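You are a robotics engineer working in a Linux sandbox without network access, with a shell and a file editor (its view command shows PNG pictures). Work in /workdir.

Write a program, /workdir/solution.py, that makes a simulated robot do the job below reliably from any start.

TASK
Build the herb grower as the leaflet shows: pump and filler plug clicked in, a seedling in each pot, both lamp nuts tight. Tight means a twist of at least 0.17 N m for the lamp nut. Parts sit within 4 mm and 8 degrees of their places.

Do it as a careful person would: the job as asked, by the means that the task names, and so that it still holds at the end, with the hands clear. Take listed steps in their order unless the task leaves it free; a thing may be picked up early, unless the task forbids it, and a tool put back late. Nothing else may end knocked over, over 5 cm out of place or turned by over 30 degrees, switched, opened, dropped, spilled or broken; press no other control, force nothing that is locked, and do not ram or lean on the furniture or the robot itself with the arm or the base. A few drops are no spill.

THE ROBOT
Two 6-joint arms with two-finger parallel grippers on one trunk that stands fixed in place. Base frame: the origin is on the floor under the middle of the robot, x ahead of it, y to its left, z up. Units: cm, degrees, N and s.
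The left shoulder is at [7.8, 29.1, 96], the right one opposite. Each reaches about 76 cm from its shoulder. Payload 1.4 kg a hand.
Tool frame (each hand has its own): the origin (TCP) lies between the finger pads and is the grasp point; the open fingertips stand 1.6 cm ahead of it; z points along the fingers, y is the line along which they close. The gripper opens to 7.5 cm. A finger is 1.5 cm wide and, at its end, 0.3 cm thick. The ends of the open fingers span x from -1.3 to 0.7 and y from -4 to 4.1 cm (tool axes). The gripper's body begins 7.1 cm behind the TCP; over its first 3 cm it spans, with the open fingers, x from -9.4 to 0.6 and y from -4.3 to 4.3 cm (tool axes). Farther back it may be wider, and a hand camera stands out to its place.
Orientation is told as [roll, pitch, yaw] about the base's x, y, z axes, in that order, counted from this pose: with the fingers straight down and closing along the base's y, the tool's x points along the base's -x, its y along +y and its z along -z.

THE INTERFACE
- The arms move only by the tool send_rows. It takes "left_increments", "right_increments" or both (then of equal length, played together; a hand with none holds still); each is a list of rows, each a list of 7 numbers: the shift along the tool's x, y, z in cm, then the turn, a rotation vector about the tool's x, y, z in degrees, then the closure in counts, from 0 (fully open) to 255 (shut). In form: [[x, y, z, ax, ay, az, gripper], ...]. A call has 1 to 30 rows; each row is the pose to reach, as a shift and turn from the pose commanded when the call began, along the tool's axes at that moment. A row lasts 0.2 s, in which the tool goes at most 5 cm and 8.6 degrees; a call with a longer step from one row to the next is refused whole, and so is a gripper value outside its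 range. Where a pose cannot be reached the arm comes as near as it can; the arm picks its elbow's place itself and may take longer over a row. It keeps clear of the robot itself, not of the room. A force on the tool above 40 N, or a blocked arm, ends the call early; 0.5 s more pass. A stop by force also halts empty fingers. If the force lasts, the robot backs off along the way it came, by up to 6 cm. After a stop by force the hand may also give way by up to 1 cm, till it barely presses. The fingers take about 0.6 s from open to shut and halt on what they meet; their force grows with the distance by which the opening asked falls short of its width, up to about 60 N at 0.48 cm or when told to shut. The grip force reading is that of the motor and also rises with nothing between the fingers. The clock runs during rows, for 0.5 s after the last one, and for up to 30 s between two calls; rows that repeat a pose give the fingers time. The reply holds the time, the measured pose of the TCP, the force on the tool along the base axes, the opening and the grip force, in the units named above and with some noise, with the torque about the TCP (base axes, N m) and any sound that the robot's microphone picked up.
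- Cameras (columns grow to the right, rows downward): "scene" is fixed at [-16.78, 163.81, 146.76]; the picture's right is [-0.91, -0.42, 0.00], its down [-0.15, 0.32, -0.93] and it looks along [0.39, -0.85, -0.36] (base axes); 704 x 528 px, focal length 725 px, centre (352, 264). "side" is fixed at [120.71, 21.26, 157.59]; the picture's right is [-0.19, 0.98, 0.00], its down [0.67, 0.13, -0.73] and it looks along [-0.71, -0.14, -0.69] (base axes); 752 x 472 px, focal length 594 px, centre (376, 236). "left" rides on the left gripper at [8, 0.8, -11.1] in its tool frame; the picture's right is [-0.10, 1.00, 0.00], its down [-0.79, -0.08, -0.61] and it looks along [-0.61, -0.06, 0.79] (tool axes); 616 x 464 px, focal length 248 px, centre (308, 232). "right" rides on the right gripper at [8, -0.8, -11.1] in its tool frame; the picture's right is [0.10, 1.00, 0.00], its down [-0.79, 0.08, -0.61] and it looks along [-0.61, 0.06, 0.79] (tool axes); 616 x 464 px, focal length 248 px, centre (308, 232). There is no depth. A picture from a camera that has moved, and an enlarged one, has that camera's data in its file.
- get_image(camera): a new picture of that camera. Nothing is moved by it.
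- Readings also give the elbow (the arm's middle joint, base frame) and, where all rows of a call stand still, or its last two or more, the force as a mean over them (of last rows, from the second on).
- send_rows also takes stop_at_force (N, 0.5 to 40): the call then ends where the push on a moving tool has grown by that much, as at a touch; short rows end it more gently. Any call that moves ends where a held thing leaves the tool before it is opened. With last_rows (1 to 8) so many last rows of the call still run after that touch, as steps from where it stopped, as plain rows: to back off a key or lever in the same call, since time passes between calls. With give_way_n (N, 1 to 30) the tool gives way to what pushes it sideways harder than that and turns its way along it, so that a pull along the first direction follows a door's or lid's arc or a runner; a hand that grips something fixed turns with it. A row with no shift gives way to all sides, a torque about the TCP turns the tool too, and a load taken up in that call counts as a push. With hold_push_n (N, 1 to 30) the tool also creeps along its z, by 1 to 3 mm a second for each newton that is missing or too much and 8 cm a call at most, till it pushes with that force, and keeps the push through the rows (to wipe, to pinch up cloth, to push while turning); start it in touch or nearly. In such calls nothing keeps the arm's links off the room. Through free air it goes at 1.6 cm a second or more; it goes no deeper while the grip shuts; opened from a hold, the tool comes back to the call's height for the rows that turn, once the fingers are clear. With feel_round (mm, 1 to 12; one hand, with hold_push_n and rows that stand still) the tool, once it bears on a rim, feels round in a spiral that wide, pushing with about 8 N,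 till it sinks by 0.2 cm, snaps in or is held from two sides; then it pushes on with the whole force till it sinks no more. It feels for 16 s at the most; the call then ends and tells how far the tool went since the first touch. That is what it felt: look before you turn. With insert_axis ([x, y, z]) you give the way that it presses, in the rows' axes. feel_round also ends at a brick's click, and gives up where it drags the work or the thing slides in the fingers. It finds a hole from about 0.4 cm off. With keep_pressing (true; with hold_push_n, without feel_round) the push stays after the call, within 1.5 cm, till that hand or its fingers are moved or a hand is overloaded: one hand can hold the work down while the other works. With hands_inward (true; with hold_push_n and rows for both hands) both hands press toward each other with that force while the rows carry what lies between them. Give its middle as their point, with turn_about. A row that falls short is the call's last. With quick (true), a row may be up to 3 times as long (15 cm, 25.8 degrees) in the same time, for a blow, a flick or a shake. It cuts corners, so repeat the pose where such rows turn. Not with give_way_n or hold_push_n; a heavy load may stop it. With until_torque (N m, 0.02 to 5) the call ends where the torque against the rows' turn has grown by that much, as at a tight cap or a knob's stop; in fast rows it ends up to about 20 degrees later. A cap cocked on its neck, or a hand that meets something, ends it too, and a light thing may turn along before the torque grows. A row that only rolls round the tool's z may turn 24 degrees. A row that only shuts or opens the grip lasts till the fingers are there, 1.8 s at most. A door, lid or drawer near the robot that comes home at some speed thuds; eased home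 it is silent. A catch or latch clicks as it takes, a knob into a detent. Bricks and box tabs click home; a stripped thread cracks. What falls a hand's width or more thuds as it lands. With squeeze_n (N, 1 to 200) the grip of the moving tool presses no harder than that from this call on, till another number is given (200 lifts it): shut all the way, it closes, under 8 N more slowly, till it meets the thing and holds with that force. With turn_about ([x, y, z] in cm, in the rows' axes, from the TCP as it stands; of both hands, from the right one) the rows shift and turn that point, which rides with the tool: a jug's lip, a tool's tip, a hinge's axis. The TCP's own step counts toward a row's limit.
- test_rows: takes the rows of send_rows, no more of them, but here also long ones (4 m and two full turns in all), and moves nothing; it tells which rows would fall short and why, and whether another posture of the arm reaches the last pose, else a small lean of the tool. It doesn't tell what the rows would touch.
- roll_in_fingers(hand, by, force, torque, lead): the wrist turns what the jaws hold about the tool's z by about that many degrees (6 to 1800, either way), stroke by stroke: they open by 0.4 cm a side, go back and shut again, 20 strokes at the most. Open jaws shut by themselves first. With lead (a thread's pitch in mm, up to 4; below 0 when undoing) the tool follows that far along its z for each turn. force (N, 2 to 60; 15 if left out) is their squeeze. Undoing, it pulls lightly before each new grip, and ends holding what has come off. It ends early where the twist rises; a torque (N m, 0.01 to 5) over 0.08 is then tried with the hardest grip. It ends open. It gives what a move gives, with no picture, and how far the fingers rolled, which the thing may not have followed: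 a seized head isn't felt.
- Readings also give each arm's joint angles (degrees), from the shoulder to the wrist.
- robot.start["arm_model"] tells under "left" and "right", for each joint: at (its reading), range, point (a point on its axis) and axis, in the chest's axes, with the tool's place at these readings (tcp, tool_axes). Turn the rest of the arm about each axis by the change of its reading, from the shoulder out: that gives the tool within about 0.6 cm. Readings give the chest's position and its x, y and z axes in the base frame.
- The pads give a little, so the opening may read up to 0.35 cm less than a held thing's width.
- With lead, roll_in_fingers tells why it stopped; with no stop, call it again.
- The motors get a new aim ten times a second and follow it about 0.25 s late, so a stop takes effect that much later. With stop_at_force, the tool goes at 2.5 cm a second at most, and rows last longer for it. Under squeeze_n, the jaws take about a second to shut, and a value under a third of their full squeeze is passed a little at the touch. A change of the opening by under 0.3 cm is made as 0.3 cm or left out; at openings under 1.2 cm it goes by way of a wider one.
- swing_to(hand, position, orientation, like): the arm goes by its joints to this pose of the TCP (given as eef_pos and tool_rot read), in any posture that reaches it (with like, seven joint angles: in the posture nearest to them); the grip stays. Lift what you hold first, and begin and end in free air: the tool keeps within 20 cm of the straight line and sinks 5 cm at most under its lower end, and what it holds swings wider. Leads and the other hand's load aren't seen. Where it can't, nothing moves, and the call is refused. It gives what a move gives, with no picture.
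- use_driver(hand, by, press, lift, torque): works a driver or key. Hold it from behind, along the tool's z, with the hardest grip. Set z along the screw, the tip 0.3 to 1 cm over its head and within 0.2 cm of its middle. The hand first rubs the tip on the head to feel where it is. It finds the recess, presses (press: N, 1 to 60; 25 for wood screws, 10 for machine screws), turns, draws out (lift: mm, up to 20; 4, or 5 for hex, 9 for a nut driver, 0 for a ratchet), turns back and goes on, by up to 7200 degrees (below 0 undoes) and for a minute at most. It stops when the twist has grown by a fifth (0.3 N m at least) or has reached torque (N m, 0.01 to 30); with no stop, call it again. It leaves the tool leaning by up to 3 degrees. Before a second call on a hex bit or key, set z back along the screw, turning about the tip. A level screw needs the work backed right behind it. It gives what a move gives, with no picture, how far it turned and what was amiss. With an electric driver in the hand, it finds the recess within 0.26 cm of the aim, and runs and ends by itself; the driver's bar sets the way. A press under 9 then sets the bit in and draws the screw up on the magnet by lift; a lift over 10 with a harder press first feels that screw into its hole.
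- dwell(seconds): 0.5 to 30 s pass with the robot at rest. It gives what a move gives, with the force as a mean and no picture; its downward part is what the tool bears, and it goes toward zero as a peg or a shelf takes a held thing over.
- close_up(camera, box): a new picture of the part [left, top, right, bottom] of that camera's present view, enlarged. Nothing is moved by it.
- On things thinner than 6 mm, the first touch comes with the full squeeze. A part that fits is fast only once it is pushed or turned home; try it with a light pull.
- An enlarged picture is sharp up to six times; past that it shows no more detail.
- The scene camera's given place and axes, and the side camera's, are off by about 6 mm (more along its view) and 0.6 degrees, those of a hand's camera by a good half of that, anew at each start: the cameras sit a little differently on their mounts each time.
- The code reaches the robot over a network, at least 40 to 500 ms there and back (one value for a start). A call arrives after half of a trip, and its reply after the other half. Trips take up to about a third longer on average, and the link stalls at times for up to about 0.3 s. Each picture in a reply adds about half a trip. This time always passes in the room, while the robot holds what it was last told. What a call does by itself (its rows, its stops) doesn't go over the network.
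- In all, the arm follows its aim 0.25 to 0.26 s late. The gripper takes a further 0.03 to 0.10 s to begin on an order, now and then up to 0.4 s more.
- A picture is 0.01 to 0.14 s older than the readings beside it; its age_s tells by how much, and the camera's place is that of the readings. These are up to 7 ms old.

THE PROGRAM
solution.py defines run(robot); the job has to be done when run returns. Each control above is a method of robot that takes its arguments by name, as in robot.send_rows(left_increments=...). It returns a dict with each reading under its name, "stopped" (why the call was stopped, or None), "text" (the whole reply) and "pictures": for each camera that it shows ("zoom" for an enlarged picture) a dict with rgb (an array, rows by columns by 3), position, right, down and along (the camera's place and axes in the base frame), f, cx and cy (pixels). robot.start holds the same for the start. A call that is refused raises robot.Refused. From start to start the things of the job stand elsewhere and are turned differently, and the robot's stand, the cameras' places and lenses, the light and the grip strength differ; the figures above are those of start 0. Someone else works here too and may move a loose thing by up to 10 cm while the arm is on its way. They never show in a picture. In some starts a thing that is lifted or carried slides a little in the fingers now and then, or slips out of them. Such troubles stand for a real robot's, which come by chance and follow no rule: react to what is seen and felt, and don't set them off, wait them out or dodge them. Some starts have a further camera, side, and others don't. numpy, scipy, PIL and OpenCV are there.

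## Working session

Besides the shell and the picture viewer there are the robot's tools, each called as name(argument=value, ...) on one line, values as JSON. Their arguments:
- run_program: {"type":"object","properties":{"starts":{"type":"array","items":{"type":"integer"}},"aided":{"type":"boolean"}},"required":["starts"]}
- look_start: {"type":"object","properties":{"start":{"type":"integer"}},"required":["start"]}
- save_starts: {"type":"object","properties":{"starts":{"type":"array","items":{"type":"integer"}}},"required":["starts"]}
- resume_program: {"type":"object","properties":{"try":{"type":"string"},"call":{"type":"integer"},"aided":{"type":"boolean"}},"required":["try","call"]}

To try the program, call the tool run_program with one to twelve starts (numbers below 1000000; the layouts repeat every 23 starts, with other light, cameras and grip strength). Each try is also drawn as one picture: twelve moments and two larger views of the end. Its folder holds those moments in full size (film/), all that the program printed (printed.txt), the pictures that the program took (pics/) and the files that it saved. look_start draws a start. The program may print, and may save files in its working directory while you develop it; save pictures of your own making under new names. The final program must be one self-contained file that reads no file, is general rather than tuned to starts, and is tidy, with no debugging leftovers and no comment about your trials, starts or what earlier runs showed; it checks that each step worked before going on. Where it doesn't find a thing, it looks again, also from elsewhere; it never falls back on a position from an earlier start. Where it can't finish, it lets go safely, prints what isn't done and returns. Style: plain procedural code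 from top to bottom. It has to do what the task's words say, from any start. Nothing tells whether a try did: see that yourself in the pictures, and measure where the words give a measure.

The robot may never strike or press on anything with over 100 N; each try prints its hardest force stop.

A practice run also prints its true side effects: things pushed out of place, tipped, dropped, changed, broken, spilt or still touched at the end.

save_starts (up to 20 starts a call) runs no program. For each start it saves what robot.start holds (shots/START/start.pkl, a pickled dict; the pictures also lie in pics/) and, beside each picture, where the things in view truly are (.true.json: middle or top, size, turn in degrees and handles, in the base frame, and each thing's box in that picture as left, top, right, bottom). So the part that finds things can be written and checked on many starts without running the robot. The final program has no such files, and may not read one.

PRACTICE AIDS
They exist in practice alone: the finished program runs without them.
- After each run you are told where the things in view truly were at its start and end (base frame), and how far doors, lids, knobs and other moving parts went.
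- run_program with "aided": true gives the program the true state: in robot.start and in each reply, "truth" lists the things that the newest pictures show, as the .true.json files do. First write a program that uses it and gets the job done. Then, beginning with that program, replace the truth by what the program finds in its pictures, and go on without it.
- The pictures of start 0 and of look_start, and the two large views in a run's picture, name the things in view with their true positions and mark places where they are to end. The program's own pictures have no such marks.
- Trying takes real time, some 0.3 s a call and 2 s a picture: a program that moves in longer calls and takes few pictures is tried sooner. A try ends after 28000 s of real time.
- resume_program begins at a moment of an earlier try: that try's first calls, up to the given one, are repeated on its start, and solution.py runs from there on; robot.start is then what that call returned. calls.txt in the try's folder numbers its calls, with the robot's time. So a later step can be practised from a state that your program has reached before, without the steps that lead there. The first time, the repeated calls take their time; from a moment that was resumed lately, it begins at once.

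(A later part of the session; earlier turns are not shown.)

```bash
cd /workdir; cat src/skills.py
```

```text
# ---------------------------------------------------------------- fine moves

# The joints' stiffness in N m a radian, and the angles by which their friction can hold them off their aim.
STIFFNESS = np.array([80.0, 80.0, 80.0, 10.0, 10.0, 10.0])
STICKING = np.array([0.3, 0.3, 0.5, 0.7, 0.7, 0.6])


def led(hand, T):
    """The pose to aim at: as far beyond the one wanted as the joints' friction has been found to need."""
    lead = ARMS[hand]["lead"]
    return pose(T[:3, 3] + lead[:3], turn(lead[3:]) @ T[:3, :3])


def miss_of(hand, T):
    return np.r_[T[:3, 3] - ARMS[hand]["T"][:3, 3], turn_of(T @ inv(ARMS[hand]["T"]))]


def glide(hand, T, step=1.0):
    follow(hand, path_through(hand, in_steps(ARMS[hand]["aim"], [led(hand, T)], step, 6)))
    return miss_of(hand, T)


def home_in(hand, T, within, tries=4):
    for _ in range(tries):
        miss = glide(hand, T)
        say('   home', miss, ARMS[hand]["force"])  # DEV
        if np.all(np.abs(miss) < within * np.array([1, 1, 1.5, 8, 8, 8])):
            return
        ARMS[hand]["lead"] += 0.7 * np.clip(miss, -0.5, 0.5)


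def lift(hand, rise):
    """Raise a hand, as far as it can go of the way asked."""
    ARMS[hand]["lead"] = np.zeros(6)
    for share in (1, 0.7, 0.4):
        above = over(hand, ARMS[hand]["T"], share * rise)
        if above is not None:
            glide(hand, above)
            return


def set_fingers(hand, width, squeeze=200):
    arm = ARMS[hand]
    arm["counts"] = counts_for(width)
    for _ in range(4):
        before = arm["width"]
        send({hand: [arm["command"]]}, squeeze_n=squeeze)
        say('   fingers', arm["width"], JOB["reply"][hand + "_grip_force"], arm["force"])  # DEV
        if min(abs(arm["width"] - before), abs(arm["width"] - width)) < 0.12:
            return


def grips(hand, kind):
    return -0.6 < ARMS[hand]["width"] - WIDTHS[kind] < 0.35


def bearing(hand, q, point, force):
    """How far the joints have to be asked beyond where they are, to push with a force at a point."""
    _, places, axes = chain(hand, q)
    return np.degrees(np.cross(axes, point - places) @ force / 100 / STIFFNESS)


def press(hand, T, point, force):
    """Bear straight down on a point from a tool pose, then ease off."""
    q, = path_through(hand, [T])
    beyond = bearing(hand, q, point, -force * UP)
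    follow(hand, [q + share * beyond for share in (0.3, 0.53, 0.77, 1, 1, 1, 0.5, 0.5 / force)])
    say(' pressed', force, miss_of(hand, T), ARMS[hand]["force"], JOB["clicked"])  # DEV


# ---------------------------------------------------------------- close looks

def look(cameras, points, margin):
    """Enlarged views of some points and what is round them, from those of the cameras that have any in their picture."""
    return [take(camera, np.vstack([points + margin * nudge for nudge in ALL_NUDGES[:, :3]])) for camera in cameras
            for view in [camera_now(camera)] if in_picture(view, *project(view, points), 10).any()]


def corners_of(body):
    return apply(body["T"], body["shape"]["skin"])


def grower():
    """The tank and all that has been built onto it. Each has its seat, which is its pose in the tank's frame."""
    return [body for body in JOB["scene"] if "seat" in body]


def whole_grower():
    """The grower as a group to be fitted, with each part put back on its seat."""
    T = of_kind("tank")[0]["T"]
    for body in grower():
        body["T"] = T @ body["seat"]
    return grower(), (0.15, 0.15, 0.03, 0.02, 0.02, 0.6), T


def refit(views, groups, reaches=(0.5, 0.25, 0.12), steady=False):
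    """Fit bodies anew, but let none that is round spin about its axis."""
    round_ones = [(body, body["T"]) for group in groups for body in group[0] if SYMMETRY.get(body["kind"], 180) < 90]
    lines = fit(views, groups, JOB["scene"], reaches, steady)
    for body, before in round_ones:
        body["T"] = body["T"] @ pose(R=turn(-turn_of(inv(before) @ body["T"]) * UP))
    if not steady: shot(views, lines); say('  refit', *['%s n%d m%.2f w%.2f %s |' % (g[0][0]['kind'], g[0][0]['seen'], g[0][0]['match'], g[0][0]['weakest'], truly(g[0][0])) for g in groups])  # DEV


def sight(hand, body):
    """Look closely at a loose part and correct its pose. It is given up as lost if it isn't there."""
    doubt = (0.4, 0.4, 0.03, 1, 1, 4) if body["square"] else (0.4, 0.4, 0.1, 5, 5, 5)
    refit(look([hand], corners_of(body), 1.5), [alone(body, *doubt)], (0.9, 0.5, 0.25, 0.12))
    if body["weakest"] < 0.55 * 0.85 ** JOB["attempt"]:
        lose(body)
        raise Trouble("the %s isn't where it was" % body["kind"])


def lose(body):
    forget(body)
    body.pop("seat", None)
    JOB["lost"][body["kind"]] = middle_of(body)


def follow_slip(hand, views):
    """See whether a load has slid or swung between the fingers since it was taken, and leave it where it fits best."""
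    arm, body = ARMS[hand], ARMS[hand]["load"]
    pad = arm["T"] @ pose(PAD * UP)

    def tried(T, doubt, reaches):
        body["T"] = T
        refit(views, [([body], doubt, pad)], reaches, True)
        return body["match"] * body["seen"] / (body["seen"] + 15), body["T"]
    held = tried(arm["T"] @ arm["taken"], FIRM_HOLD, (0.4, 0.25, 0.12))[0]
    last = arm["T"] @ arm["grasp"]
    step = min(20, 90 / np.linalg.norm(corners_of(body) - pad[:3, 3], axis=1).max())
    best, T = 0, last
    for slide, swing in itertools.product((0, 0.9), sorted(step * np.arange(-4, 5), key=abs)):
        if max(best, held - 0.1) < 0.7 and abs(swing) < 45:
            start = shifted(about(pad[:3, 3], swing * pad[:3, 1]) @ last, -slide * UP)
            best, T = max((best, T), tried(start, LOOSE_HOLD, (1.0, 0.6, 0.3, 0.12)), key=lambda result: result[0])
    say('  slip? held %.2f best %.2f' % (held, best), gap(T, arm["T"] @ arm["taken"]))  # DEV
    if best > held + 0.06:
        arm["taken"] = inv(arm["T"]) @ T
    body["T"] = arm["T"] @ arm["taken"]


def measure(hand, points, host=None):
    """Find how a load sits in the hand, and where the part of the grower stands that is to take it."""
    arm, body = ARMS[hand], ARMS[hand]["load"]
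    if not grips(hand, body["kind"]):
        raise Trouble("the %s has left the fingers" % body["kind"])
    views = look(HANDS if host else [hand], points, 12 if body["kind"] == "deck" else 4)
    groups = [([body], FIRM_HOLD, arm["T"] @ pose(PAD * UP))]
    if host:
        refit(views, [whole_grower()], (1.0, 0.5, 0.25), True)
        groups.append(alone(host, 0.1, 0.1, 0.02, 0.01, 0.01, 0.3))
    follow_slip(hand, views)
    refit(views, groups, (0.35, 0.2, 0.12))
    arm["grasp"] = inv(arm["T"]) @ body["T"]


# ---------------------------------------------------------------- taking and putting

# How far a load may be from where it is believed to be in the fingers, along and about the tool's axes.
FIRM_HOLD, LOOSE_HOLD = (0.12, 0.06, 0.12, 1, 2, 1), (0.6, 0.06, 0.6, 1.5, 12, 1.5)


def pick(hand, body, T):
    arm, kind = ARMS[hand], body["kind"]
    hold = inv(body["T"]) @ T
    park(other_of(hand))
    arm["counts"] = counts_for(opening_for(kind, False))
    hover(hand, T, 5)
    sight(hand, body)
    if max(np.divide(gap(T, body["T"] @ hold), (0.4, 4))) > 1 and \
            crowding(hand, body["T"] @ hold, 5, opening_for(kind, False), world_for(hand)) == np.inf:
        raise Trouble("the %s lies otherwise than it seemed to" % kind)
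    T = body["T"] @ hold
    home_in(hand, pose(0.6 * T[:3, 3] + 0.4 * arm["T"][:3, 3], T[:3, :3]), 0.2)
    home_in(hand, T, 0.1, 3)
    set_fingers(hand, WIDTHS[kind] - 1, SQUEEZES[kind])
    if not grips(hand, kind):
        set_fingers(hand, opening_for(kind, False))
        lose(body)
        raise Trouble("the fingers missed the %s" % kind)
    off = pose(-PAD * UP) @ inv(arm["T"]) @ T @ pose(PAD * UP)
    grasp = pose(PAD * UP + off[:3, 3] * [1, 0, 1], turn(turn_of(off) * [0, 1, 0])) @ pose(-PAD * UP) @ inv(hold)
    arm.update(load=body, grasp=grasp, taken=grasp)
    lift(hand, 5)


def carry(hand, station, seated):
    """Bring a load over a place, turned as suits the arm best. Gives that turn."""
    arm, kind = ARMS[hand], ARMS[hand]["load"]["kind"]
    world, rise = world_with(hand, arm["load"], station), rise_of(kind, seated)
    tools = station @ spins_of(kind) @ inv(arm["grasp"])
    costs = [cost + (cost < np.inf and crowding(hand, shifted(T, 0.4 * UP), rise - 0.4, opening_for(kind, seated) - 0.3, world))
             for T, cost in zip(tools, awkwardness(hand, tools))]
    if min(costs) == np.inf:
        raise Trouble("the %s can't be put there as it is held" % kind)
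    hover(hand, tools[np.argmin(costs)], rise)
    return spins_of(kind)[np.argmin(costs)]


def offer(hand, station, host=None):
    """Bring a load over a place, told in the frame of its host if it has one, and look at it there.

    Gives the place, turned as the load is."""
    arm = ARMS[hand]
    for _ in range(3):
        place = host["T"] @ station if host else station
        spin, before = carry(hand, place, bool(host)), arm["grasp"]
        measure(hand, np.vstack([corners_of(arm["load"]), place[:3, 3] + 3 * UP]), host)
        if max(np.divide(gap(inv(before), inv(arm["grasp"])), (0.4, 5))) < 1:
            break
    return station @ spin


def let_go(hand, rise, seated):
    arm = ARMS[hand]
    kind, arm["load"] = arm["load"]["kind"], None
    set_fingers(hand, opening_for(kind, seated))
    if arm["width"] < opening_for(kind, seated) - 0.4:
        set_fingers(hand, max(arm["width"] - 0.1, WIDTHS[kind] + 0.05))
    lift(hand, rise)


def set_down(hand, rest):
    arm, body = ARMS[hand], ARMS[hand]["load"]
    rest = offer(hand, rest)
    T = rest @ inv(arm["grasp"])
    home_in(hand, shifted(T, 0.8 * UP), 0.15)
    glide(hand, shifted(T, -0.1 * UP), 0.4)
    let_go(hand, 5, False)
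    body.update(T=rest, square=True)
    sight(hand, body)


def set_down_anywhere(hand):
    """Put a load down at the nearest free place that the hand can get to."""
    arm, body = ARMS[hand], ARMS[hand]["load"]
    kind = body["kind"]

    def cost(rest):
        return awkwardness(hand, rest @ spins_of(kind) @ inv(arm["grasp"])).min() + math.dist(rest[:3, 3], arm["T"][:3, 3]) / 8
    for rest in sorted(free_rests(body, 80), key=cost)[:20]:
        with contextlib.suppress(Trouble):
            if arm["load"] and grips(hand, kind):
                set_down(hand, rest)


def put_aside(body, away_from):
    for rest in free_rests(body, 60):
        plan = clearances(rest[None, :3, 3], away_from + grower(), 10)[0] > 9 and rest[2, 2] > 0.9 and plan_moves(body, rest, [])
        if plan and plan[3] < 25:
            pick(plan[0], body, plan[1])
            set_down(plan[0], rest)
            return


def clear_site(tank):
    """Move aside each nut that would be hard to get at once the lamp stands."""
    lamp = [dict(kind="lamp", shape=SHAPES[kind], T=tank["T"] @ pose([x, 0, height]))
            for kind, _, places, height, _ in STEPS if kind in ("post", "bar") for x in places]
    for nut in of_kind("nut"):
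        now = plan_moves(nut, nut["T"], [])
        JOB["scene"] += lamp
        then = plan_moves(nut, nut["T"], [])
        del JOB["scene"][-len(lamp):]
        say('site', middle_of(nut), now and now[3], then and then[3])  # DEV
        if now and (not then or then[3] > max(now[3] + 8, 30)):
            put_aside(nut, [dict(tank, T=shifted(tank["T"], 10 * unit(tank["T"][:3, 3] * [1, 1, 0])))])


def plan_draw(bar, seat):
    """How best to hook the shut fingers behind the bar and draw it nearer: the hand, its two poses and the bar's last one."""
    turns = np.array([pose(R=tool_turn(*angles)) for angles in itertools.product(range(-120, 121, 15), range(0, 51, 10), range(-50, 51, 10))])
    others = world_of([body for body in JOB["scene"] if body["kind"] not in ("table", "mat", "bar", "nut")], [])
    T, plans = bar["T"], []
    far = np.sign(T[:2, 1] @ T[:2, 3])
    for x in (-14.5, 0, 14.5):
        for pull in range(2, 11):
            drawn = T @ (about(np.array([-0.6 * x, 0, 0]), -np.degrees(far * pull / (1.6 * x)) * UP) if x else pose([0, -far * pull, 0]))
            if room_of([dict(bar, T=drawn)], others) < 0.5:
                break
            plan = plan_moves(bar, seat, [], drawn)
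            tools = np.array([pose(apply(T, [x, far * y, 0.55])) @ turns @ pose(-1.55 * UP) for y in (3.3, 2.7 - pull)])
            for hand in HANDS:
                cost = awkwardness(hand, tools).sum(0) + 20 * (turns[:, :3, 2] @ T[:3, 1]) ** 2
                plans += [((plan[3] if plan else 70) + cost[i] / 2 - 2 * pull, hand, tools[:, i], drawn) for i in np.argsort(cost)[:6]]
    for cost, hand, tools, drawn in sorted(plans, key=lambda plan: plan[0]):
        world = world_with(hand, bar, shifted(T, -2 * UP))
        if cost < np.inf and sum(crowding(hand, tool, 4, 0, world) for tool in tools) < np.inf:
            print('   draw', round(cost, 1), hand, tools[:, :3, 3].ravel(), tools[0, :3, 2], turn_of(drawn @ inv(T)), joints_for(hand, tools[0]).round())  # DEV
            return hand, *tools, drawn
    raise Trouble("the bar can't be drawn nearer")


def draw_bar(bar, seat):
    hand, behind, near, drawn = plan_draw(bar, seat)
    swept = [dict(bar, T=between(bar["T"], drawn, share)) for share in (0.3, 0.7, 1)]
    for nut in of_kind("nut"):
        if clearances(middle_of(nut)[None], swept, 5)[0] < 4:
            put_aside(nut, swept)
    park(other_of(hand))
    ARMS[hand]["counts"] = 250
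    hover(hand, behind, 4)
    before = bar["T"]
    sight(hand, bar)
    if max(np.divide(gap(before, bar["T"]), (0.5, 2))) > 1:
        return
    home_in(hand, shifted(behind, 1.4 * UP), 0.2, 1)
    home_in(hand, behind, 0.2, 2)
    glide(hand, shifted(near, np.clip(glide(hand, near, 0.7)[:3], -1.2, 1.2) * [1, 1, 0.5]))
    say('pulled', miss_of(hand, near), ARMS[hand]["force"])  # DEV
    glide(hand, between(near, behind, 0.2))
    lift(hand, 4)
    bar["T"] = drawn
    refit([take(hand)], [alone(bar, 1.5, 1.5, 0.03, 0.1, 0.1, 6)], (2.5, 1.5, 0.8, 0.4, 0.2))


def bring(kind, seat):
    """Get a loose part into a hand so that it can be put on a seat, by way of other places if need be. Gives the hand."""
    for _ in range(7):
        loose = sorted((body for body in of_kind(kind) if "seat" not in body), key=lambda body: math.dist(middle_of(body), seat[:3, 3]))
        plans = [(*plan, body) for body in loose for plan in [plan_moves(body, seat, [])] if plan]
        for body in loose:
            if all(plan[3] > (100 if kind == "bar" else 32 if body is loose[0] else 50) for plan in plans):
                plans += [(*plan, body) for plan in [plan_moves(body, seat, free_rests(body))] if plan]
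        if plans:
            hand, T, rest, cost, body = min(plans, key=lambda plan: plan[3])
            say('take', kind, hand, cost, middle_of(body), 'tilt %d' % angle(body["T"][:3, 2], UP), 'tool', T[:3, 2], 'rest', rest is not None and rest[:3, 3])  # DEV
            pick(hand, body, T)
            if rest is None:
                return hand
            set_down(hand, rest)
        elif kind == "bar" and loose[0]["square"]:
            draw_bar(loose[0], seat)
        elif loose:
            lose(loose[0])
            break
    raise Trouble("no way was found to get the %s to its seat" % kind)
```

```bash
cd /workdir; cat src/seat.py
```

```text
# ---------------------------------------------------------------- putting parts on their seats

def dip(hand, poses):
    """Rise to the first of some poses and come down through the rest, each joint from the same side every time."""
    path = path_through(hand, [led(hand, T) for T in poses])
    wound = path[0] + np.where(path[0] > path[-1] - 0.02, STICKING, -STICKING)
    follow(hand, [wound] * 3 + path)
    return miss_of(hand, poses[-1])


def find_mouth(hand, key, host, mouth, turned):
    """Tap a point of the load round the mouth of its seat, a point of the host, and yield each time it drops in.

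    `turned` gives the load's rotation for each height of that point over the mouth. Where a part drops in by little,
    the height of the rim is first felt beside the mouth."""
    arm, body = ARMS[hand], ARMS[hand]["load"]
    shallow = body["kind"] in ("pump", "plug", "nut")

    def poses(heights, aside):
        return [pose(apply(host["T"], mouth) + aside + h * UP, turned(h)) @ pose(-key) @ inv(arm["grasp"]) for h in heights]

    def tap(aside):
        miss = dip(hand, poses([1.2, 0.8, 0.5, 0.25, 0.05, -0.1, -0.25, -0.5, -0.8 if shallow else -1.1], aside))
        say(' peck', aside[:2], 'landed', apply(body["T"], key) - apply(host["T"], mouth), 'miss', miss, arm["force"])  # DEV
        return apply(body["T"], key) - apply(host["T"], mouth) - aside
    glide(hand, *poses([1.6], 0))
    for count in range(20):
        if count % 4 == 0:
            for _ in range(3):
                before = arm["grasp"]
                arm["lead"] += np.clip(dip(hand, poses([1.6, 1.2, 0.9, 0.7, 0.55, 0.4], 0)), -1, 1) * [1, 1, 0, 1, 1, 1]
                measure(hand, np.vstack([apply(host["T"], mouth), apply(body["T"], key) if key.any() else arm["T"][:3, 3]]), host)
                if max(np.divide(gap(before @ pose(key), arm["grasp"] @ pose(key)), (0.3, 2.5))) < 1:
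                    break
            dropped = -0.5
            if shallow:
                landed = tap(0.5 * unit(arm["T"][:3, 1] * [1, 1, 0]))
                arm["lead"][:2] -= 0.8 * landed[:2]
                dropped = landed[2] - 0.18
        landed = tap(0.05 * math.sqrt(count) * (count % 4 > 0) * turn([0, 0, 137.5 * count])[0])
        if landed[2] < dropped:
            yield
        else:
            arm["lead"][:2] -= 0.8 * landed[:2]
    raise Trouble("the %s doesn't go into its seat" % body["kind"])


def lowered(hand, seat):
    """The tool's pose with its load let straight down to the height of a seat."""
    return shifted(ARMS[hand]["T"], (seat[2, 3] - ARMS[hand]["load"]["T"][2, 3]) * UP)


def insert(hand, host, seat):
    """Put a load into a close seat and push it home: the pump and the plug till they click."""
    body = ARMS[hand]["load"]
    kind = body["kind"]
    seat = offer(hand, seat, host)
    for _ in find_mouth(hand, np.zeros(3), host, seat[:3, 3] + DEPTHS[kind] * UP, lambda h: (host["T"] @ seat)[:3, :3]):
        T = lowered(hand, host["T"] @ seat)
        if kind in ("pump", "plug"):
            for force in (10, 22, 31):
                if not JOB["clicked"]:
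                    press(hand, T, body["T"][:3, 3], force)
            if JOB["clicked"] or miss_of(hand, T)[2] > -0.1:
                break
        else:
            ARMS[hand]["lead"] /= 2
            glide(hand, T, 0.4)
            press(hand, T, body["T"][:3, 3], 7)
            if miss_of(hand, T)[2] > -0.3:
                break
    let_go(hand, rise_of(kind, True), True)
    return seat


def drop_in(hand, host, seat):
    """Lower a tapering load most of the way into its seat, and let it settle there."""
    kind = ARMS[hand]["load"]["kind"]
    above = offer(hand, shifted(seat, FALLS[kind] * UP), host)
    T = host["T"] @ above @ inv(ARMS[hand]["grasp"])
    home_in(hand, shifted(T, (DEPTHS[kind] - FALLS[kind] + 0.4) * UP), 0.15)
    miss = glide(hand, T, 0.5)
    say('down', miss, ARMS[hand]["force"])  # DEV
    if miss[2] < -0.6:
        raise Trouble("the %s has met the rim of its seat" % kind)
    let_go(hand, 4, True)
    return shifted(above, -FALLS[kind] * UP)


def leaning(tank, seat):
    """The pose in which the bar is let go: a little above its seat and leant toward the robot, which eases the reach."""
    return seat @ pose(0.4 * UP, turn([8 * np.sign(tank["T"][:2, 1] @ tank["T"][:2, 3]), 0, 0]))


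def hang_bar(hand, tank, seat):
    """Thread the bar onto the stud next to the hand, with its other end raised, and then onto the other stud."""
    arm, tip = ARMS[hand], 17.15 * UP
    held = offer(hand, leaning(tank, seat), tank)
    keys = sorted(np.outer(SOCKETS, [1, 0, 0]), key=lambda key: np.linalg.norm(apply(arm["grasp"], key)))
    posts = [min(of_kind("post"), key=lambda post: math.dist(middle_of(post), apply(tank["T"] @ held, key))) for key in keys]

    def pitched(rise):
        return (tank["T"] @ held)[:3, :3] @ turn([0, -np.degrees(rise / (2 * keys[1][0])), 0])
    next(find_mouth(hand, keys[0], posts[0], tip, lambda h: pitched(2.2)))
    keep('first stud')  # DEV
    next(find_mouth(hand, keys[1], posts[1], tip, lambda h: pitched(h + 1.2)))
    say('down', glide(hand, lowered(hand, tank["T"] @ held), 0.4), arm["force"])  # DEV
    glide(hand, lowered(hand, tank["T"] @ held), 0.4)
    let_go(hand, 4, True)
    return seat @ pose(R=turn([0, 0, 180 * (held[0, 0] < 0)]))


def check_seat(body, host, seat):
    """See that a part sits on its seat, or has clicked into it, and count it in with the grower. Else it is given up as lost."""
    body.pop("seat", None)
    body["T"] = host["T"] @ seat
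    middle, views = middle_of(body), []
    for toward in (None, [-0.5, 0.4, 1], [-0.5, -0.4, 1]):
        hand = nearer_hand(middle)
        if toward is None:
            views += look(HANDS, corners_of(body), 2.5)
        else:
            park(other_of(hand))
            views += look([hand], corners_of(body), 2.5) if aim(hand, middle + 2 * UP, 25, toward) else []
        refit(views, [whole_grower()], (0.6, 0.3, 0.15), True)
        body["T"] = host["T"] @ seat
        refit(views, [alone(body, 0.2, 0.2, 0.15, 3, 3, 2), whole_grower()])
        off = inv(host["T"] @ seat) @ body["T"]
        shift = apply(off, body["shape"]["middle"]) - body["shape"]["middle"]
        say('seat', body["kind"], shift, turn_of(off))  # DEV
        upright = angle(off[:3, 2], UP) < 2.5 + 14 / body["shape"]["radius"]
        if JOB["clicked"] or (body["match"] > 0.45 and np.hypot(*shift[:2]) < 0.45 and shift[2] < 0.22 and upright):
            body["T"] = host["T"] @ seat @ pose(shift * [0.7, 0.7, 0] * (not JOB["clicked"]), turn(turn_of(off) * UP))
            body["seat"] = inv(of_kind("tank")[0]["T"]) @ body["T"]
            return body
    lose(body)
    raise Trouble("the %s doesn't sit on its seat" % body["kind"])


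# ---------------------------------------------------------------- screwing the nuts on

PITCH, THREAD = 0.1, 0.6  # a nut's way in a turn, and from the start of the thread down to the bar
SNUG, TIGHT = 0.17, 0.42  # twists as they are read, with the joints' friction in them


def arc_of(hand, centre, grasp):
    """The widest turn, clockwise from a first heading to a last, that a hand can make about a nut on its stud."""
    headings = np.arange(0, 360, 5)
    tools = np.array([pose(centre, turn(heading * UP)) for heading in headings]) @ inv(grasp)
    world = world_for(hand, *of_kind("nut", "post"))
    free = [np.all(leeway(q) > [8, 8, 14, 12, 12, 12]) and room_at(hand, q, 3.8, world) > 0.3 for q in joints_for(hand, tools)]
    runs = [list(run) for fits, run in itertools.groupby(range(2 * len(free)), lambda i: free[i % len(free)]) if fits]
    widest = max(runs + [[0]], key=len)
    return 5 * widest[-1], 5 * widest[0]


def swing(hand, centre, grasp, first, last, push=0.0, step=17.0):
    """A path that turns a hand about a nut's axis while it bears down on it."""
    headings = np.linspace(first, last, math.ceil(abs(last - first) / step) + 1)
    return [q + bearing(hand, q, centre, -push * UP)
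            for q in path_through(hand, [pose(centre, turn(heading * UP)) @ inv(grasp) for heading in headings])]


def stroke(hand, width, path, squeeze=200):
    """Open or shut the fingers, then follow a path briskly."""
    ARMS[hand]["counts"] = counts_for(width)
    send({hand: [ARMS[hand]["command"]] + commands_for(hand, path)}, quick=True, squeeze_n=squeeze)


def start_nut(hand, post, seat):
    """Set a nut on its stud and give it the first turn, pressing lightly."""
    arm, nut = ARMS[hand], ARMS[hand]["load"]
    offer(hand, seat, post)
    mouth = seat[:3, 3] + DEPTHS["nut"] * UP
    first, last = arc_of(hand, apply(post["T"], mouth + 1.2 * UP), arm["grasp"])
    if first - last < 50:
        raise Trouble("the nut can't be turned as it is held")
    go(hand, *path_through(hand, [pose(apply(post["T"], mouth + 1.6 * UP), turn(first * UP)) @ inv(arm["grasp"])]))
    next(find_mouth(hand, np.zeros(3), post, mouth, lambda h: turn(first * UP)))
    centre = nut["T"][:3, 3].copy()
    press(hand, arm["T"], centre, 6)
    follow(hand, swing(hand, centre, arm["grasp"], first, last, 3, 8))
    say('started', first - last, nut["T"][:3, 3] - centre, arm["force"], arm["moment"])  # DEV
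    follow(hand, swing(hand, centre, arm["grasp"], last, last))
    let_go(hand, 2, True)
    return shifted(seat, THREAD * UP)


def tighten(hand, centre, grasp, first):
    """Turn a nut on by small steps with the hardest grip. Tells whether it got tight, and the heading reached."""
    set_fingers(hand, WIDTHS["nut"] - 1)
    for heading in np.arange(first, first - 50, -2.5):
        follow(hand, swing(hand, centre, grasp, heading, heading, 1))
        twist = ARMS[hand]["moment"][2]
        say('  twist', first - heading, ARMS[hand]["moment"], ARMS[hand]["force"], miss_of(hand, pose(centre, turn(heading * UP)) @ inv(grasp)))  # DEV
        if twist > TIGHT or (twist < SNUG and heading < first - 20):
            break
    return twist > TIGHT, heading


def screw_down(nut, post, seat):
    """Run a started nut down with a grip so light that it slips when the nut is snug, then tighten it."""
    centre = middle_of(nut) - 0.5 * UP
    options = [(hand, inv(hold)) for hand in HANDS for hold in grasps_of("nut")[0] if 0.4 < hold[0, 2] < 0.8 and hold[2, 2] < 0]
    hand, grasp = max(options, key=lambda option: np.subtract(*arc_of(option[0], centre, option[1])))
    arm, (first, last) = ARMS[hand], arc_of(hand, centre, grasp)
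    say('arc', hand, first, last, inv(grasp)[:3, 2])  # DEV
    heading, turned = (first + last) / 2, 0
    park(other_of(hand))
    arm["counts"] = counts_for(3.8)
    hover(hand, pose(centre, turn(heading * UP)) @ inv(grasp), 2.5)
    for count in itertools.count():
        if count % 5 == 0:
            views = look(HANDS, corners_of(nut), 4)
            refit(views, [whole_grower()], (0.6, 0.3, 0.15), True)
            refit(views, [alone(nut, 0.15, 0.15, 0.1, 0.5, 0.5, 0.5)])
            centre[:2] = middle_of(nut)[:2]
            say('nut height', (inv(post["T"] @ seat) @ nut["T"])[:3, 3], 'centre', centre)  # DEV
            glide(hand, pose(centre, turn(heading * UP)) @ inv(grasp))
        stroke(hand, 3.8, swing(hand, centre, grasp, heading, first))
        stroke(hand, WIDTHS["nut"] - 1, swing(hand, centre, grasp, first, last, 3 if count < 3 else 1), 9)
        heading, turned = last, turned + first - last
        say('turned', turned, miss_of(hand, pose(centre, turn(last * UP)) @ inv(grasp)), arm["force"], arm["moment"], arm["width"])  # DEV
        if not grips(hand, "nut") or turned > 1.6 * 360 * THREAD / PITCH:
            set_fingers(hand, 3.8)
            del nut["seat"]
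            nut["square"] = False
            raise Trouble("the nut doesn't run down its stud")
        sunk = min(PITCH * (first - last) / 360, centre[2] - (post["T"] @ seat)[2, 3] - 0.1)
        centre[2] -= sunk
        nut.update(T=shifted(nut["T"], -sunk * UP), seat=shifted(nut["seat"], -sunk * UP))
        if arm["moment"][2] > SNUG or turned > 360 * THREAD / PITCH:
            start = min(first, (first + last) / 2 + 15)
            stroke(hand, 3.8, swing(hand, centre, grasp, heading, start))
            tight, heading = tighten(hand, centre, grasp, start)
            if tight:
                break
        if count % 5 == 4:
            set_fingers(hand, 3.8)
    set_fingers(hand, 3.8)
    lift(hand, 2.5)
```

```bash
cd /workdir; grep -nE 'TROUBLE|take |seat |looked|site|draw|arc|END|FINAL|STOP|kept|resync' runs/032_start4/log.txt | cut -c1-200 | head -120; grep -E 'twist' runs/032_start4/log.txt | cut -c1-160 | tail -40
```

```text
52:[75 107s] kept STEP pump
60:[75 107s] take pump left 53.42 [47.22 54.69 75.08] tilt 92 tool [-0.03  0.1  -0.99] rest [47.78 55.13 75.33]
72:[91 134s] TROUBLE the pump isn't where it was
75:[99 144s] looked 4 missing [] pump err [ 0.04  0.06 -0.31] tilt 91.3/92
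81:[99 144s] take pump left 37.64 [46.64 56.96 74.99] tilt 91 tool [ 0.6  -0.5  -0.63] rest [42.56 15.87 74.75]
94:[115 177s] take pump left 18.5 [42.37 15.95 76.99] tilt 0 tool [ 0.17  0.   -0.98] rest False
102:[124 194s] kept holding pump
117:[142 229s] seat pump [ 0.04 -0.02 -0.12] [-0.3  -0.01  0.03]
118:[142 229s] kept STEP deck
119:[142 229s] take deck left 24.93 [64.51 34.42 76.28] tilt 0 tool [ 0.48 -0.13 -0.87] rest False
126:[150 244s] kept holding deck
127:[151 248s] resync (0.9912275648480365, 1.9290496710770197)
138:[167 273s] seat deck [ 0.19  0.13 -0.14] [0.12 0.14 0.28]
139:[167 273s] kept STEP plug
140:[167 273s] take plug left 19.06 [41.42 39.27 75.65] tilt 0 tool [ 0.  0. -1.] rest False
142:[169 282s] TROUBLE the plug isn't where it was
145:[177 293s] looked 4 missing [] plug err [ 0.05 -0.05 -0.15] tilt 0.0/0
146:[177 293s] take plug left 19.06 [41.45 39.25 75.65] tilt 0 tool [ 0. -0. -1.] rest False
153:[185 311s] kept holding plug
166:[201 342s] seat plug [-0.02  0.03 -0.02] [-0.01 -0.97  0.03]
167:[201 342s] kept STEP pot
168:[201 342s] take pot left 19.36 [44.65 46.46 76.87] tilt 0 tool [ 0.28  0.32 -0.91] rest False
175:[209 364s] kept holding pot
183:[219 381s] seat pot [0.08 0.12 0.03] [-0.04 -0.06 -0.25]
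184:[219 381s] kept STEP pot
185:[219 381s] take pot left 18.74 [46.93 36.96 76.88] tilt 0 tool [ 0.27 -0.22 -0.94] rest False
193:[228 401s] kept holding pot
202:[239 416s] seat pot [0.13 0.07 0.02] [-0.14  0.01 -0.12]
203:[239 416s] kept STEP pot
204:[239 416s] take pot left 17.79 [41.12 28.67 76.89] tilt 0 tool [ 0.07 -0.05 -1.  ] rest False
211:[247 433s] kept holding pot
219:[257 448s] seat pot [-0.1  -0.03  0.02] [0.06 0.07 0.15]
220:[257 448s] kept STEP pot
221:[257 448s] take pot left 19.29 [34.47 16.37 75.79] tilt 74 tool [ 0.42 -0.03 -0.91] rest False
229:[266 465s] kept holding pot
237:[276 480s] seat pot [-0.05 -0.03  0.  ] [ 0.01 -0.28  0.14]
238:[276 480s] kept STEP seedling
239:[276 480s] take seedling left 22.14 [ 53.87 -15.51  78.11] tilt 0 tool [ 0.59 -0.39 -0.71] rest False
248:[287 506s] kept holding seedling
256:[297 520s] seat seedling [-0.06  0.07  0.07] [-0.09 -0.41 -0.91]
257:[297 520s] kept STEP seedling
258:[297 520s] take seedling right 20.97 [ 49.05 -39.77  77.22] tilt 0 tool [ 0.37 -0.53 -0.77] rest False
266:[307 546s] kept holding seedling
273:[316 561s] seat seedling [0.03 0.1  0.05] [-0.7  -0.57 -0.04]
274:[316 561s] kept STEP seedling
275:[316 561s] take seedling right 19.95 [ 54.81 -42.31  77.22] tilt 0 tool [ 0.36 -0.22 -0.91] rest False
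282:[324 583s] kept holding seedling
290:[334 597s] seat seedling [ 0.12 -0.15  0.03] [-0.6  -0.12 -0.16]
291:[334 597s] kept STEP seedling
292:[334 597s] take seedling right 24.27 [ 61.29 -40.13  75.42] tilt 80 tool [ 0.24  0.34 -0.91] rest False
301:[344 618s] kept holding seedling
307:[351 633s] TROUBLE the seedling has met the rim of its seat
309:[353 637s] kept holding seedling
317:[363 648s] seat seedling [-0.07 -0.04  0.05] [0.01 0.23 0.19]
318:[363 648s] kept STEP post
319:[363 648s] site [ 50.23 -33.93  75.36] 19.35 19.35
320:[363 648s] site [ 58.46 -18.84  75.35] 22.37 22.37
326:[363 648s] take post right 44.35 [ 60.56 -22.52  76.26] tilt 90 tool [ 0.42 -0.   -0.91] rest [43.21  4.02 75.44]
341:[381 692s] take post left 23.32 [42.07 12.57 75.44] tilt 89 tool [ 0.08 -0.56 -0.82] rest False
348:[390 712s] kept holding post
357:[404 737s] seat post [-0.12 -0.02 -0.  ] [ 0.06 -0.08  0.7 ]
358:[404 737s] kept STEP post
359:[404 737s] site [ 50.23 -33.93  75.36] 19.35 19.35
360:[404 737s] site [ 58.46 -18.84  75.35] 22.37 22.37
366:[404 737s] take post right 43.62 [ 60.51 -29.02  76.25] tilt 90 tool [ 0.42 -0.   -0.91] rest [ 38.39 -40.84  74.54]
378:[420 776s] take post right 25.9 [ 46.87 -42.52  74.54] tilt 89 tool [ 0.01 -0.   -1.  ] rest False
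386:[429 789s] kept holding post
395:[443 812s] seat post [0.06 0.06 0.01] [0.08 0.16 0.36]
396:[443 812s] kept STEP bar
397:   draw 23.3 right [ 69.58 -15.71  76.22  61.98 -15.71  76.22] [ 0.31  0.75 -0.59] [  0.    -0.   -17.29] [  5.  78.  42.  28.  46. 101.]
415:[469 868s] take bar right 33.94 [63.26  0.23 75.54] tilt 0 tool [ 0.18  0.75 -0.64] rest False
422:[477 880s] kept holding bar
423:[478 885s] resync (1.064825981618509, 2.0216522614157473)
429:[486 896s] kept first stud
436:[497 910s] seat bar [ 0.16 -0.01  0.  ] [-0.29 -0.05  0.24]
437:[497 910s] kept STEP nut
443:[497 910s] take nut right 41.01 [ 50.23 -33.93  75.36] tilt 0 tool [-0.11  0.13 -0.98] rest [41.3   0.06 74.75]
456:[514 949s] take nut left 21.61 [41.24  0.04 75.35] tilt 0 tool [ 0.64 -0.05 -0.77] rest False
465:[525 972s] kept holding nut
503:[570 1086s] TROUBLE the nut doesn't go into its seat
505:[572 1089s] kept holding nut
543:[617 1204s] TROUBLE the nut doesn't go into its seat
550:[626 1220s] take nut left 21.48 [44.7  31.43 75.35] tilt 0 tool [ 0.51  0.38 -0.77] rest False
557:[634 1232s] kept holding nut
595:[679 1346s] TROUBLE the nut doesn't go into its seat
597:[681 1350s] kept holding nut
608:[698 1386s] seat nut [ 0.09  0.13 -0.04] [0.32 0.19 0.14]
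609:[698 1386s] arc left 425 280 [ 0.71  0.   -0.71]
647:[757 1530s] seat nut [ 0.08  0.2  -0.06] [ 0.19  0.67 -0.09]
648:[757 1530s] kept STEP nut
649:[757 1530s] take nut right 22.21 [ 52.96 -45.8   74.45] tilt 0 tool [ 0.54 -0.34 -0.77] rest False
658:[768 1551s] kept holding nut
696:[813 1664s] TROUBLE the nut doesn't go into its seat
698:[815 1667s] kept holding nut
739:[866 1785s] seat nut [-0.16  0.24  0.03] [ 0.75  0.38 -0.26]
740:[866 1785s] arc right 455 320 [ 0.77  0.   -0.64]
781:[930 1929s] seat nut [-0.08  0.12  0.09] [0.46 0.58 0.26]
782:[932 1936s] END 0
783:FINAL plug [-0.1  0.   8.7] 0 | pot [-10.8  -0.1   5.3] 0 | pot [-5.2  0.   5.3] 0 | pot [10.6  0.1  5.3] 0 | pot [5.  0.1 5.3] 0 | tank [0. 0. 3.] 0 | bar [ 0.1  0.1 18.2] 0 | nut [-15.2   0.1  1
[744 1518s]   twist 0.0 [ 0.12  0.   -0.02] [0.4 0.2 0.9] [ 0.13  0.   -0.08 -0.11  0.09  0.26]
[745 1519s]   twist 2.5 [0.   0.11 0.17] [-0.7 -0.5  3. ] [ 0.05  0.03 -0.1   0.01  0.3  -0.84]
[746 1520s]   twist 5.0 [0.08 0.08 0.24] [ 0.6 -0.9  3.6] [ 0.    0.07 -0.12  0.08  0.23 -1.15]
[747 1521s]   twist 7.5 [0.08 0.13 0.35] [ 0.9 -2.   4.7] [ 0.01  0.13 -0.14  0.05  0.22 -1.39]
[748 1522s]   twist 10.0 [0.13 0.11 0.34] [-0.7 -1.   4.9] [-0.06  0.03 -0.13  0.14  0.01 -1.26]
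[749 1523s]   twist 12.5 [0.13 0.05 0.39] [-1.1 -2.   3.2] [-0.08  0.01 -0.12  0.14 -0.09 -1.2 ]
[750 1524s]   twist 15.0 [ 0.13 -0.05  0.4 ] [-2.  -1.2  1. ] [-0.03  0.01 -0.11  0.38  0.12 -1.65]
[751 1525s]   twist 17.5 [ 0.13 -0.05  0.4 ] [-1.8 -1.8  1.2] [-0.03 -0.01 -0.11  0.52  0.13 -1.84]
[752 1526s]   twist 20.0 [0.12 0.   0.41] [-0.8 -2.1  2. ] [-0.04 -0.01 -0.11  0.58  0.15 -2.11]
[753 1527s]   twist 22.5 [ 0.08 -0.12  0.49] [-0.1 -1.8  0.8] [-0.03  0.   -0.14  0.6   0.18 -2.24]
[918 1918s]   twist 0.0 [-0.09  0.   -0.11] [0.2 0.6 1.2] [-0.07  0.09 -0.18  0.01  0.29  0.35]
[919 1919s]   twist 2.5 [-0.03  0.06  0.21] [ 0.1 -0.5  3.1] [-0.17  0.02 -0.24  0.06  0.4  -0.94]
[920 1920s]   twist 5.0 [0.02 0.1  0.15] [ 2.1 -1.1  2.9] [-0.18  0.06 -0.25  0.12  0.51 -0.75]
[921 1921s]   twist 7.5 [-0.06  0.05  0.14] [ 0.3 -0.7  3.1] [-0.22  0.08 -0.23  0.16  0.37 -1.38]
[922 1922s]   twist 10.0 [0.01 0.05 0.2 ] [ 0.9 -1.   2.7] [-0.21  0.06 -0.24  0.39  0.38 -1.28]
[923 1923s]   twist 12.5 [ 0.   -0.06  0.42] [-2.6 -2.9  0.8] [-0.18  0.04 -0.21  0.33  0.42 -1.32]
[924 1924s]   twist 15.0 [-0.01  0.02  0.23] [-0.5 -1.4  4.1] [-0.19  0.05 -0.22  0.44  0.36 -1.28]
[925 1925s]   twist 17.5 [0.05 0.1  0.28] [ 0.3 -1.   2.6] [-0.18  0.08 -0.24  0.3   0.73 -1.75]
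[926 1926s]   twist 20.0 [ 0.04 -0.01  0.55] [ 0.  -1.7  0.2] [-0.16  0.07 -0.25  0.36  0.77 -1.81]
```

```bash
cd /workdir; n=$(grep -n 'STEP seedling' runs/032_start10/log.txt | head -1 | cut -d: -f1); sed -n "$n,+70p" runs/032_start10/log.txt | cut -c1-200; grep TROUBLE runs/032_start10/log.txt
```

```text
[292 548s] kept STEP seedling
[292 548s] take seedling left 20.01 [49.65 -9.24 78.21] tilt 0 tool [ 0.42 -0.27 -0.87] rest False
[294 560s]   refit seedling n161 m0.96 w0.77 err [-0.07  0.09  0.01] tilt 0.1/0 |
[295 562s]    home [-0.1   0.1  -0.43  0.42  0.07  0.22] [ 0.1  0.5 -0.3]
[296 563s]    home [ 0.06  0.04  0.18  0.07 -0.16  0.03] [-3.2  3.3  0.2]
[297 565s]    home [ 0.15  0.11 -0.22  0.32  0.08  0.  ] [-3.2  2.5  0.9]
[298 566s]    home [ 0.12  0.04  0.15 -0.09 -0.22 -0.  ] [-3.   0.8  0. ]
[299 567s]    home [-0.07  0.07  0.1  -0.04 -0.16 -0.  ] [-1.5  1.7  0.3]
[300 570s]    fingers 2.36 17.4 [ 0.32 -0.32  0.07]
[301 572s]    fingers 2.38 5.5 [ 0.73 -0.47  0.26]
[302 573s]    fingers 4.48 0.1 [ 0.38 -0.46  0.07]
[302 573s] TROUBLE the fingers missed the seedling
Trouble with the seedling: the fingers missed the seedling
      [49.59 -9.35 78.12] 4 seedling 7 g5.6 s0.52 m0.54| seedling 96 g1.7 s0.11 m0.24| seedling 77 g1.8 s0.17 m0.22|
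      [49.58 -9.4  78.18] 4 seedling 6 g5.5 s0.51 m0.59| seedling 77 g1.6 s0.15 m0.24| seedling 95 g1.6 s0.10 m0.22|
      [49.58 -9.4  78.18] 4 seedling 6 g5.5 s0.51 m0.58| seedling 94 g1.7 s0.11 m0.24| seedling 80 g1.7 s0.17 m0.23|
[312 594s] looked 4 missing [] seedling err [-0.19 -0.28  0.01] tilt 0.0/0
[312 594s] take seedling left 20.07 [49.61 -9.48 78.21] tilt 0 tool [ 0.23 -0.44 -0.87] rest False
[315 613s]   refit seedling n198 m0.43 w0.09 err [-0.01  0.05  0.01] tilt 0.5/0 |
[315 613s] TROUBLE the seedling isn't where it was
Trouble with the seedling: the seedling isn't where it was
      [ 30.08 -11.54  78.19] 2 seedling 15 g2.4 s0.21 m0.27| seedling 79 g3.0 s0.23 m0.14| seedling 78 g2.8 s0.23 m0.14|
      [49.71 -9.35 77.9 ] 4 seedling 6 g5.7 s0.52 m0.52| seedling 81 g1.9 s0.15 m0.29| seedling 82 g1.8 s0.14 m0.21|
      [ 30.08 -11.55  78.19] 2 seedling 15 g2.4 s0.21 m0.26| seedling 78 g2.8 s0.23 m0.14| seedling 79 g2.9 s0.22 m0.13|
      [49.74 -9.27 77.9 ] 4 seedling 2 g5.7 s0.53 m0.59| seedling 81 g1.9 s0.15 m0.30| seedling 79 g1.7 s0.13 m0.19|
      [ 30.07 -11.55  78.19] 2 seedling 15 g2.3 s0.21 m0.26| seedling 79 g3.0 s0.23 m0.13| seedling 78 g2.8 s0.23 m0.14|
      [49.74 -9.27 77.9 ] 4 seedling 2 g5.7 s0.53 m0.60| seedling 83 g2.1 s0.17 m0.26| seedling 80 g1.7 s0.13 m0.24|
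[324 633s] looked 4 missing [] seedling err [-0.05 -0.05  0.01] tilt 0.0/0
[324 633s] take seedling left 20.03 [49.75 -9.25 78.21] tilt 0 tool [ 0.48 -0.15 -0.87] rest False
[327 652s]   refit seedling n149 m0.27 w0.06 err [0.13 0.33 0.01] tilt 0.3/0 |
[327 652s] TROUBLE the seedling isn't where it was
Trouble with the seedling: the seedling isn't where it was
      [49.65 -9.49 77.91] 4 seedling 2 g5.8 s0.56 m0.64| seedling 88 g2.3 s0.19 m0.30| seedling 78 g1.9 s0.14 m0.25|
      [49.65 -9.49 77.91] 4 seedling 2 g5.8 s0.55 m0.63| seedling 87 g2.3 s0.19 m0.31| seedling 80 g1.8 s0.14 m0.25|
[336 672s] looked 4 missing [] seedling err [-0.13 -0.3   0.01] tilt 0.0/0
[336 672s] take seedling left 20.09 [49.67 -9.5  78.21] tilt 0 tool [ 0.47 -0.18 -0.87] rest False
[339 689s]   refit seedling n149 m0.50 w0.12 err [0.13 0.32 0.01] tilt 0.8/0 |
[339 689s] TROUBLE the seedling isn't where it was
Trouble with the seedling: the seedling isn't where it was
      [49.56 -9.47 78.06] 4 seedling 8 g6.3 s0.58 m0.63| seedling 76 g2.2 s0.17 m0.23| seedling 91 g1.8 s0.11 m0.22|
      [49.56 -9.48 78.07] 4 seedling 7 g6.3 s0.57 m0.61| seedling 76 g2.2 s0.17 m0.21| seedling 89 g1.9 s0.12 m0.22|
[348 709s] looked 4 missing [] seedling err [-0.13 -0.31  0.01] tilt 0.0/0
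[348 709s] take seedling left 20.04 [49.67 -9.51 78.21] tilt 0 tool [ 0.38 -0.33 -0.87] rest False
[351 726s]   refit seedling n167 m0.24 w0.06 err [-0.12 -0.03  0.01] tilt 0.2/0 |
[351 726s] TROUBLE the seedling isn't where it was
Trouble with the seedling: the seedling isn't where it was
      [ 29.63 -11.04  76.14] 2 seedling 78 g1.7 s0.14 m0.20| seedling 81 g1.5 s0.13 m0.24| seedling 14 g1.3 s0.12 m0.32|
      [49.69 -9.42 78.15] 4 seedling 2 g5.3 s0.49 m0.58| seedling 91 g2.1 s0.13 m0.27| seedling 89 g1.4 s0.10 m0.29|
      [28.86 -9.47 76.38] 2 seedling 80 g2.0 s0.16 m0.23| seedling 81 g1.5 s0.13 m0.24| seedling 17 g1.3 s0.11 m0.31|
      [49.69 -9.42 78.14] 4 seedling 2 g5.3 s0.49 m0.57| seedling 89 g1.9 s0.13 m0.23| seedling 91 g1.4 s0.10 m0.30|
      [ 29.63 -11.05  76.14] 2 seedling 78 g1.8 s0.14 m0.22| seedling 18 g1.3 s0.11 m0.32| seedling 81 g1.5 s0.12 m0.24|
      [49.69 -9.42 78.15] 4 seedling 2 g5.3 s0.49 m0.58| seedling 91 g2.0 s0.13 m0.26| seedling 90 g1.3 s0.10 m0.31|
[360 747s] looked 4 missing [] seedling err [-0.11 -0.22 -0.05] tilt 2.4/0
[360 747s] take seedling left 20.32 [49.69 -9.42 78.15] tilt 2 tool [ 0.38 -0.29 -0.88] rest False
[363 764s]   refit seedling n171 m0.17 w0.09 err [ 0.05  0.04 -0.06] tilt 4.2/0 |
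[363 764s] TROUBLE the seedling isn't where it was
Trouble with the seedling: the seedling isn't where it was
      [49.62 -9.37 78.13] 4 seedling 7 g5.7 s0.53 m0.54| seedling 69 g2.1 s0.16 m0.26| seedling 69 g1.2 s0.10 m0.20|
      [49.61 -9.37 78.14] 4 seedling 7 g5.7 s0.53 m0.53| seedling 69 g2.1 s0.16 m0.29| seedling 71 g1.5 s0.14 m0.23|
      [49.61 -9.37 78.13] 4 seedling 7 g5.7 s0.53 m0.53| seedling 70 g2.1 s0.16 m0.26| seedling 71 g1.3 s0.12 m0.24|
[372 787s] looked 4 missing [] seedling err [-0.16 -0.28  0.01] tilt 0.0/0
[372 787s] take seedling left 20.04 [49.64 -9.48 78.21] tilt 0 tool [ 0.48 -0.15 -0.87] rest False
[375 804s]   refit seedling n143 m0.54 w0.14 err [0.14 0.38 0.01] tilt 0.8/0 |
[375 804s] TROUBLE the seedling isn't where it was
Trouble with the seedling: the seedling isn't where it was
      [28.13 -9.13 76.44] 2 seedling 78 g3.0 s0.23 m0.16| seedling 11 g2.4 s0.21 m0.25| seedling 79 g2.8 s0.24 m0.17|
      [49.69 -9.38 77.88] 4 seedling 7 g5.9 s0.53 m0.56| seedling 79 g2.0 s0.16 m0.27| seedling 79 g1.9 s0.15 m0.21|
      [28.13 -9.12 76.43] 2 seedling 78 g3.0 s0.23 m0.16| seedling 11 g2.4 s0.21 m0.25| seedling 79 g2.8 s0.24 m0.17|
      [49.66 -9.4  77.82] 4 seedling 9 g5.8 s0.53 m0.54| seedling 79 g2.0 s0.16 m0.25| seedling 78 g1.9 s0.14 m0.20|
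      [28.13 -9.12 76.44] 2 seedling 78 g3.0 s0.23 m0.16| seedling 11 g2.4 s0.21 m0.25| seedling 79 g2.8 s0.24 m0.17|
      [49.67 -9.39 77.83] 4 seedling 9 g5.8 s0.53 m0.54| seedling 79 g1.8 s0.15 m0.27| seedling 100 g1.6 s0.10 m0.26|
[78 123s] TROUBLE the pump isn't where it was
[104 173s] TROUBLE the pump isn't where it was
[172 303s] TROUBLE the plug isn't where it was
[182 323s] TROUBLE the plug isn't where it was
[192 343s] TROUBLE the plug isn't where it was
[302 573s] TROUBLE the fingers missed the seedling
[315 613s] TROUBLE the seedling isn't where it was
[327 652s] TROUBLE the seedling isn't where it was
[339 689s] TROUBLE the seedling isn't where it was
[351 726s] TROUBLE the seedling isn't where it was
[363 764s] TROUBLE the seedling isn't where it was
[375 804s] TROUBLE the seedling isn't where it was
[387 844s] TROUBLE the seedling isn't where it was
```

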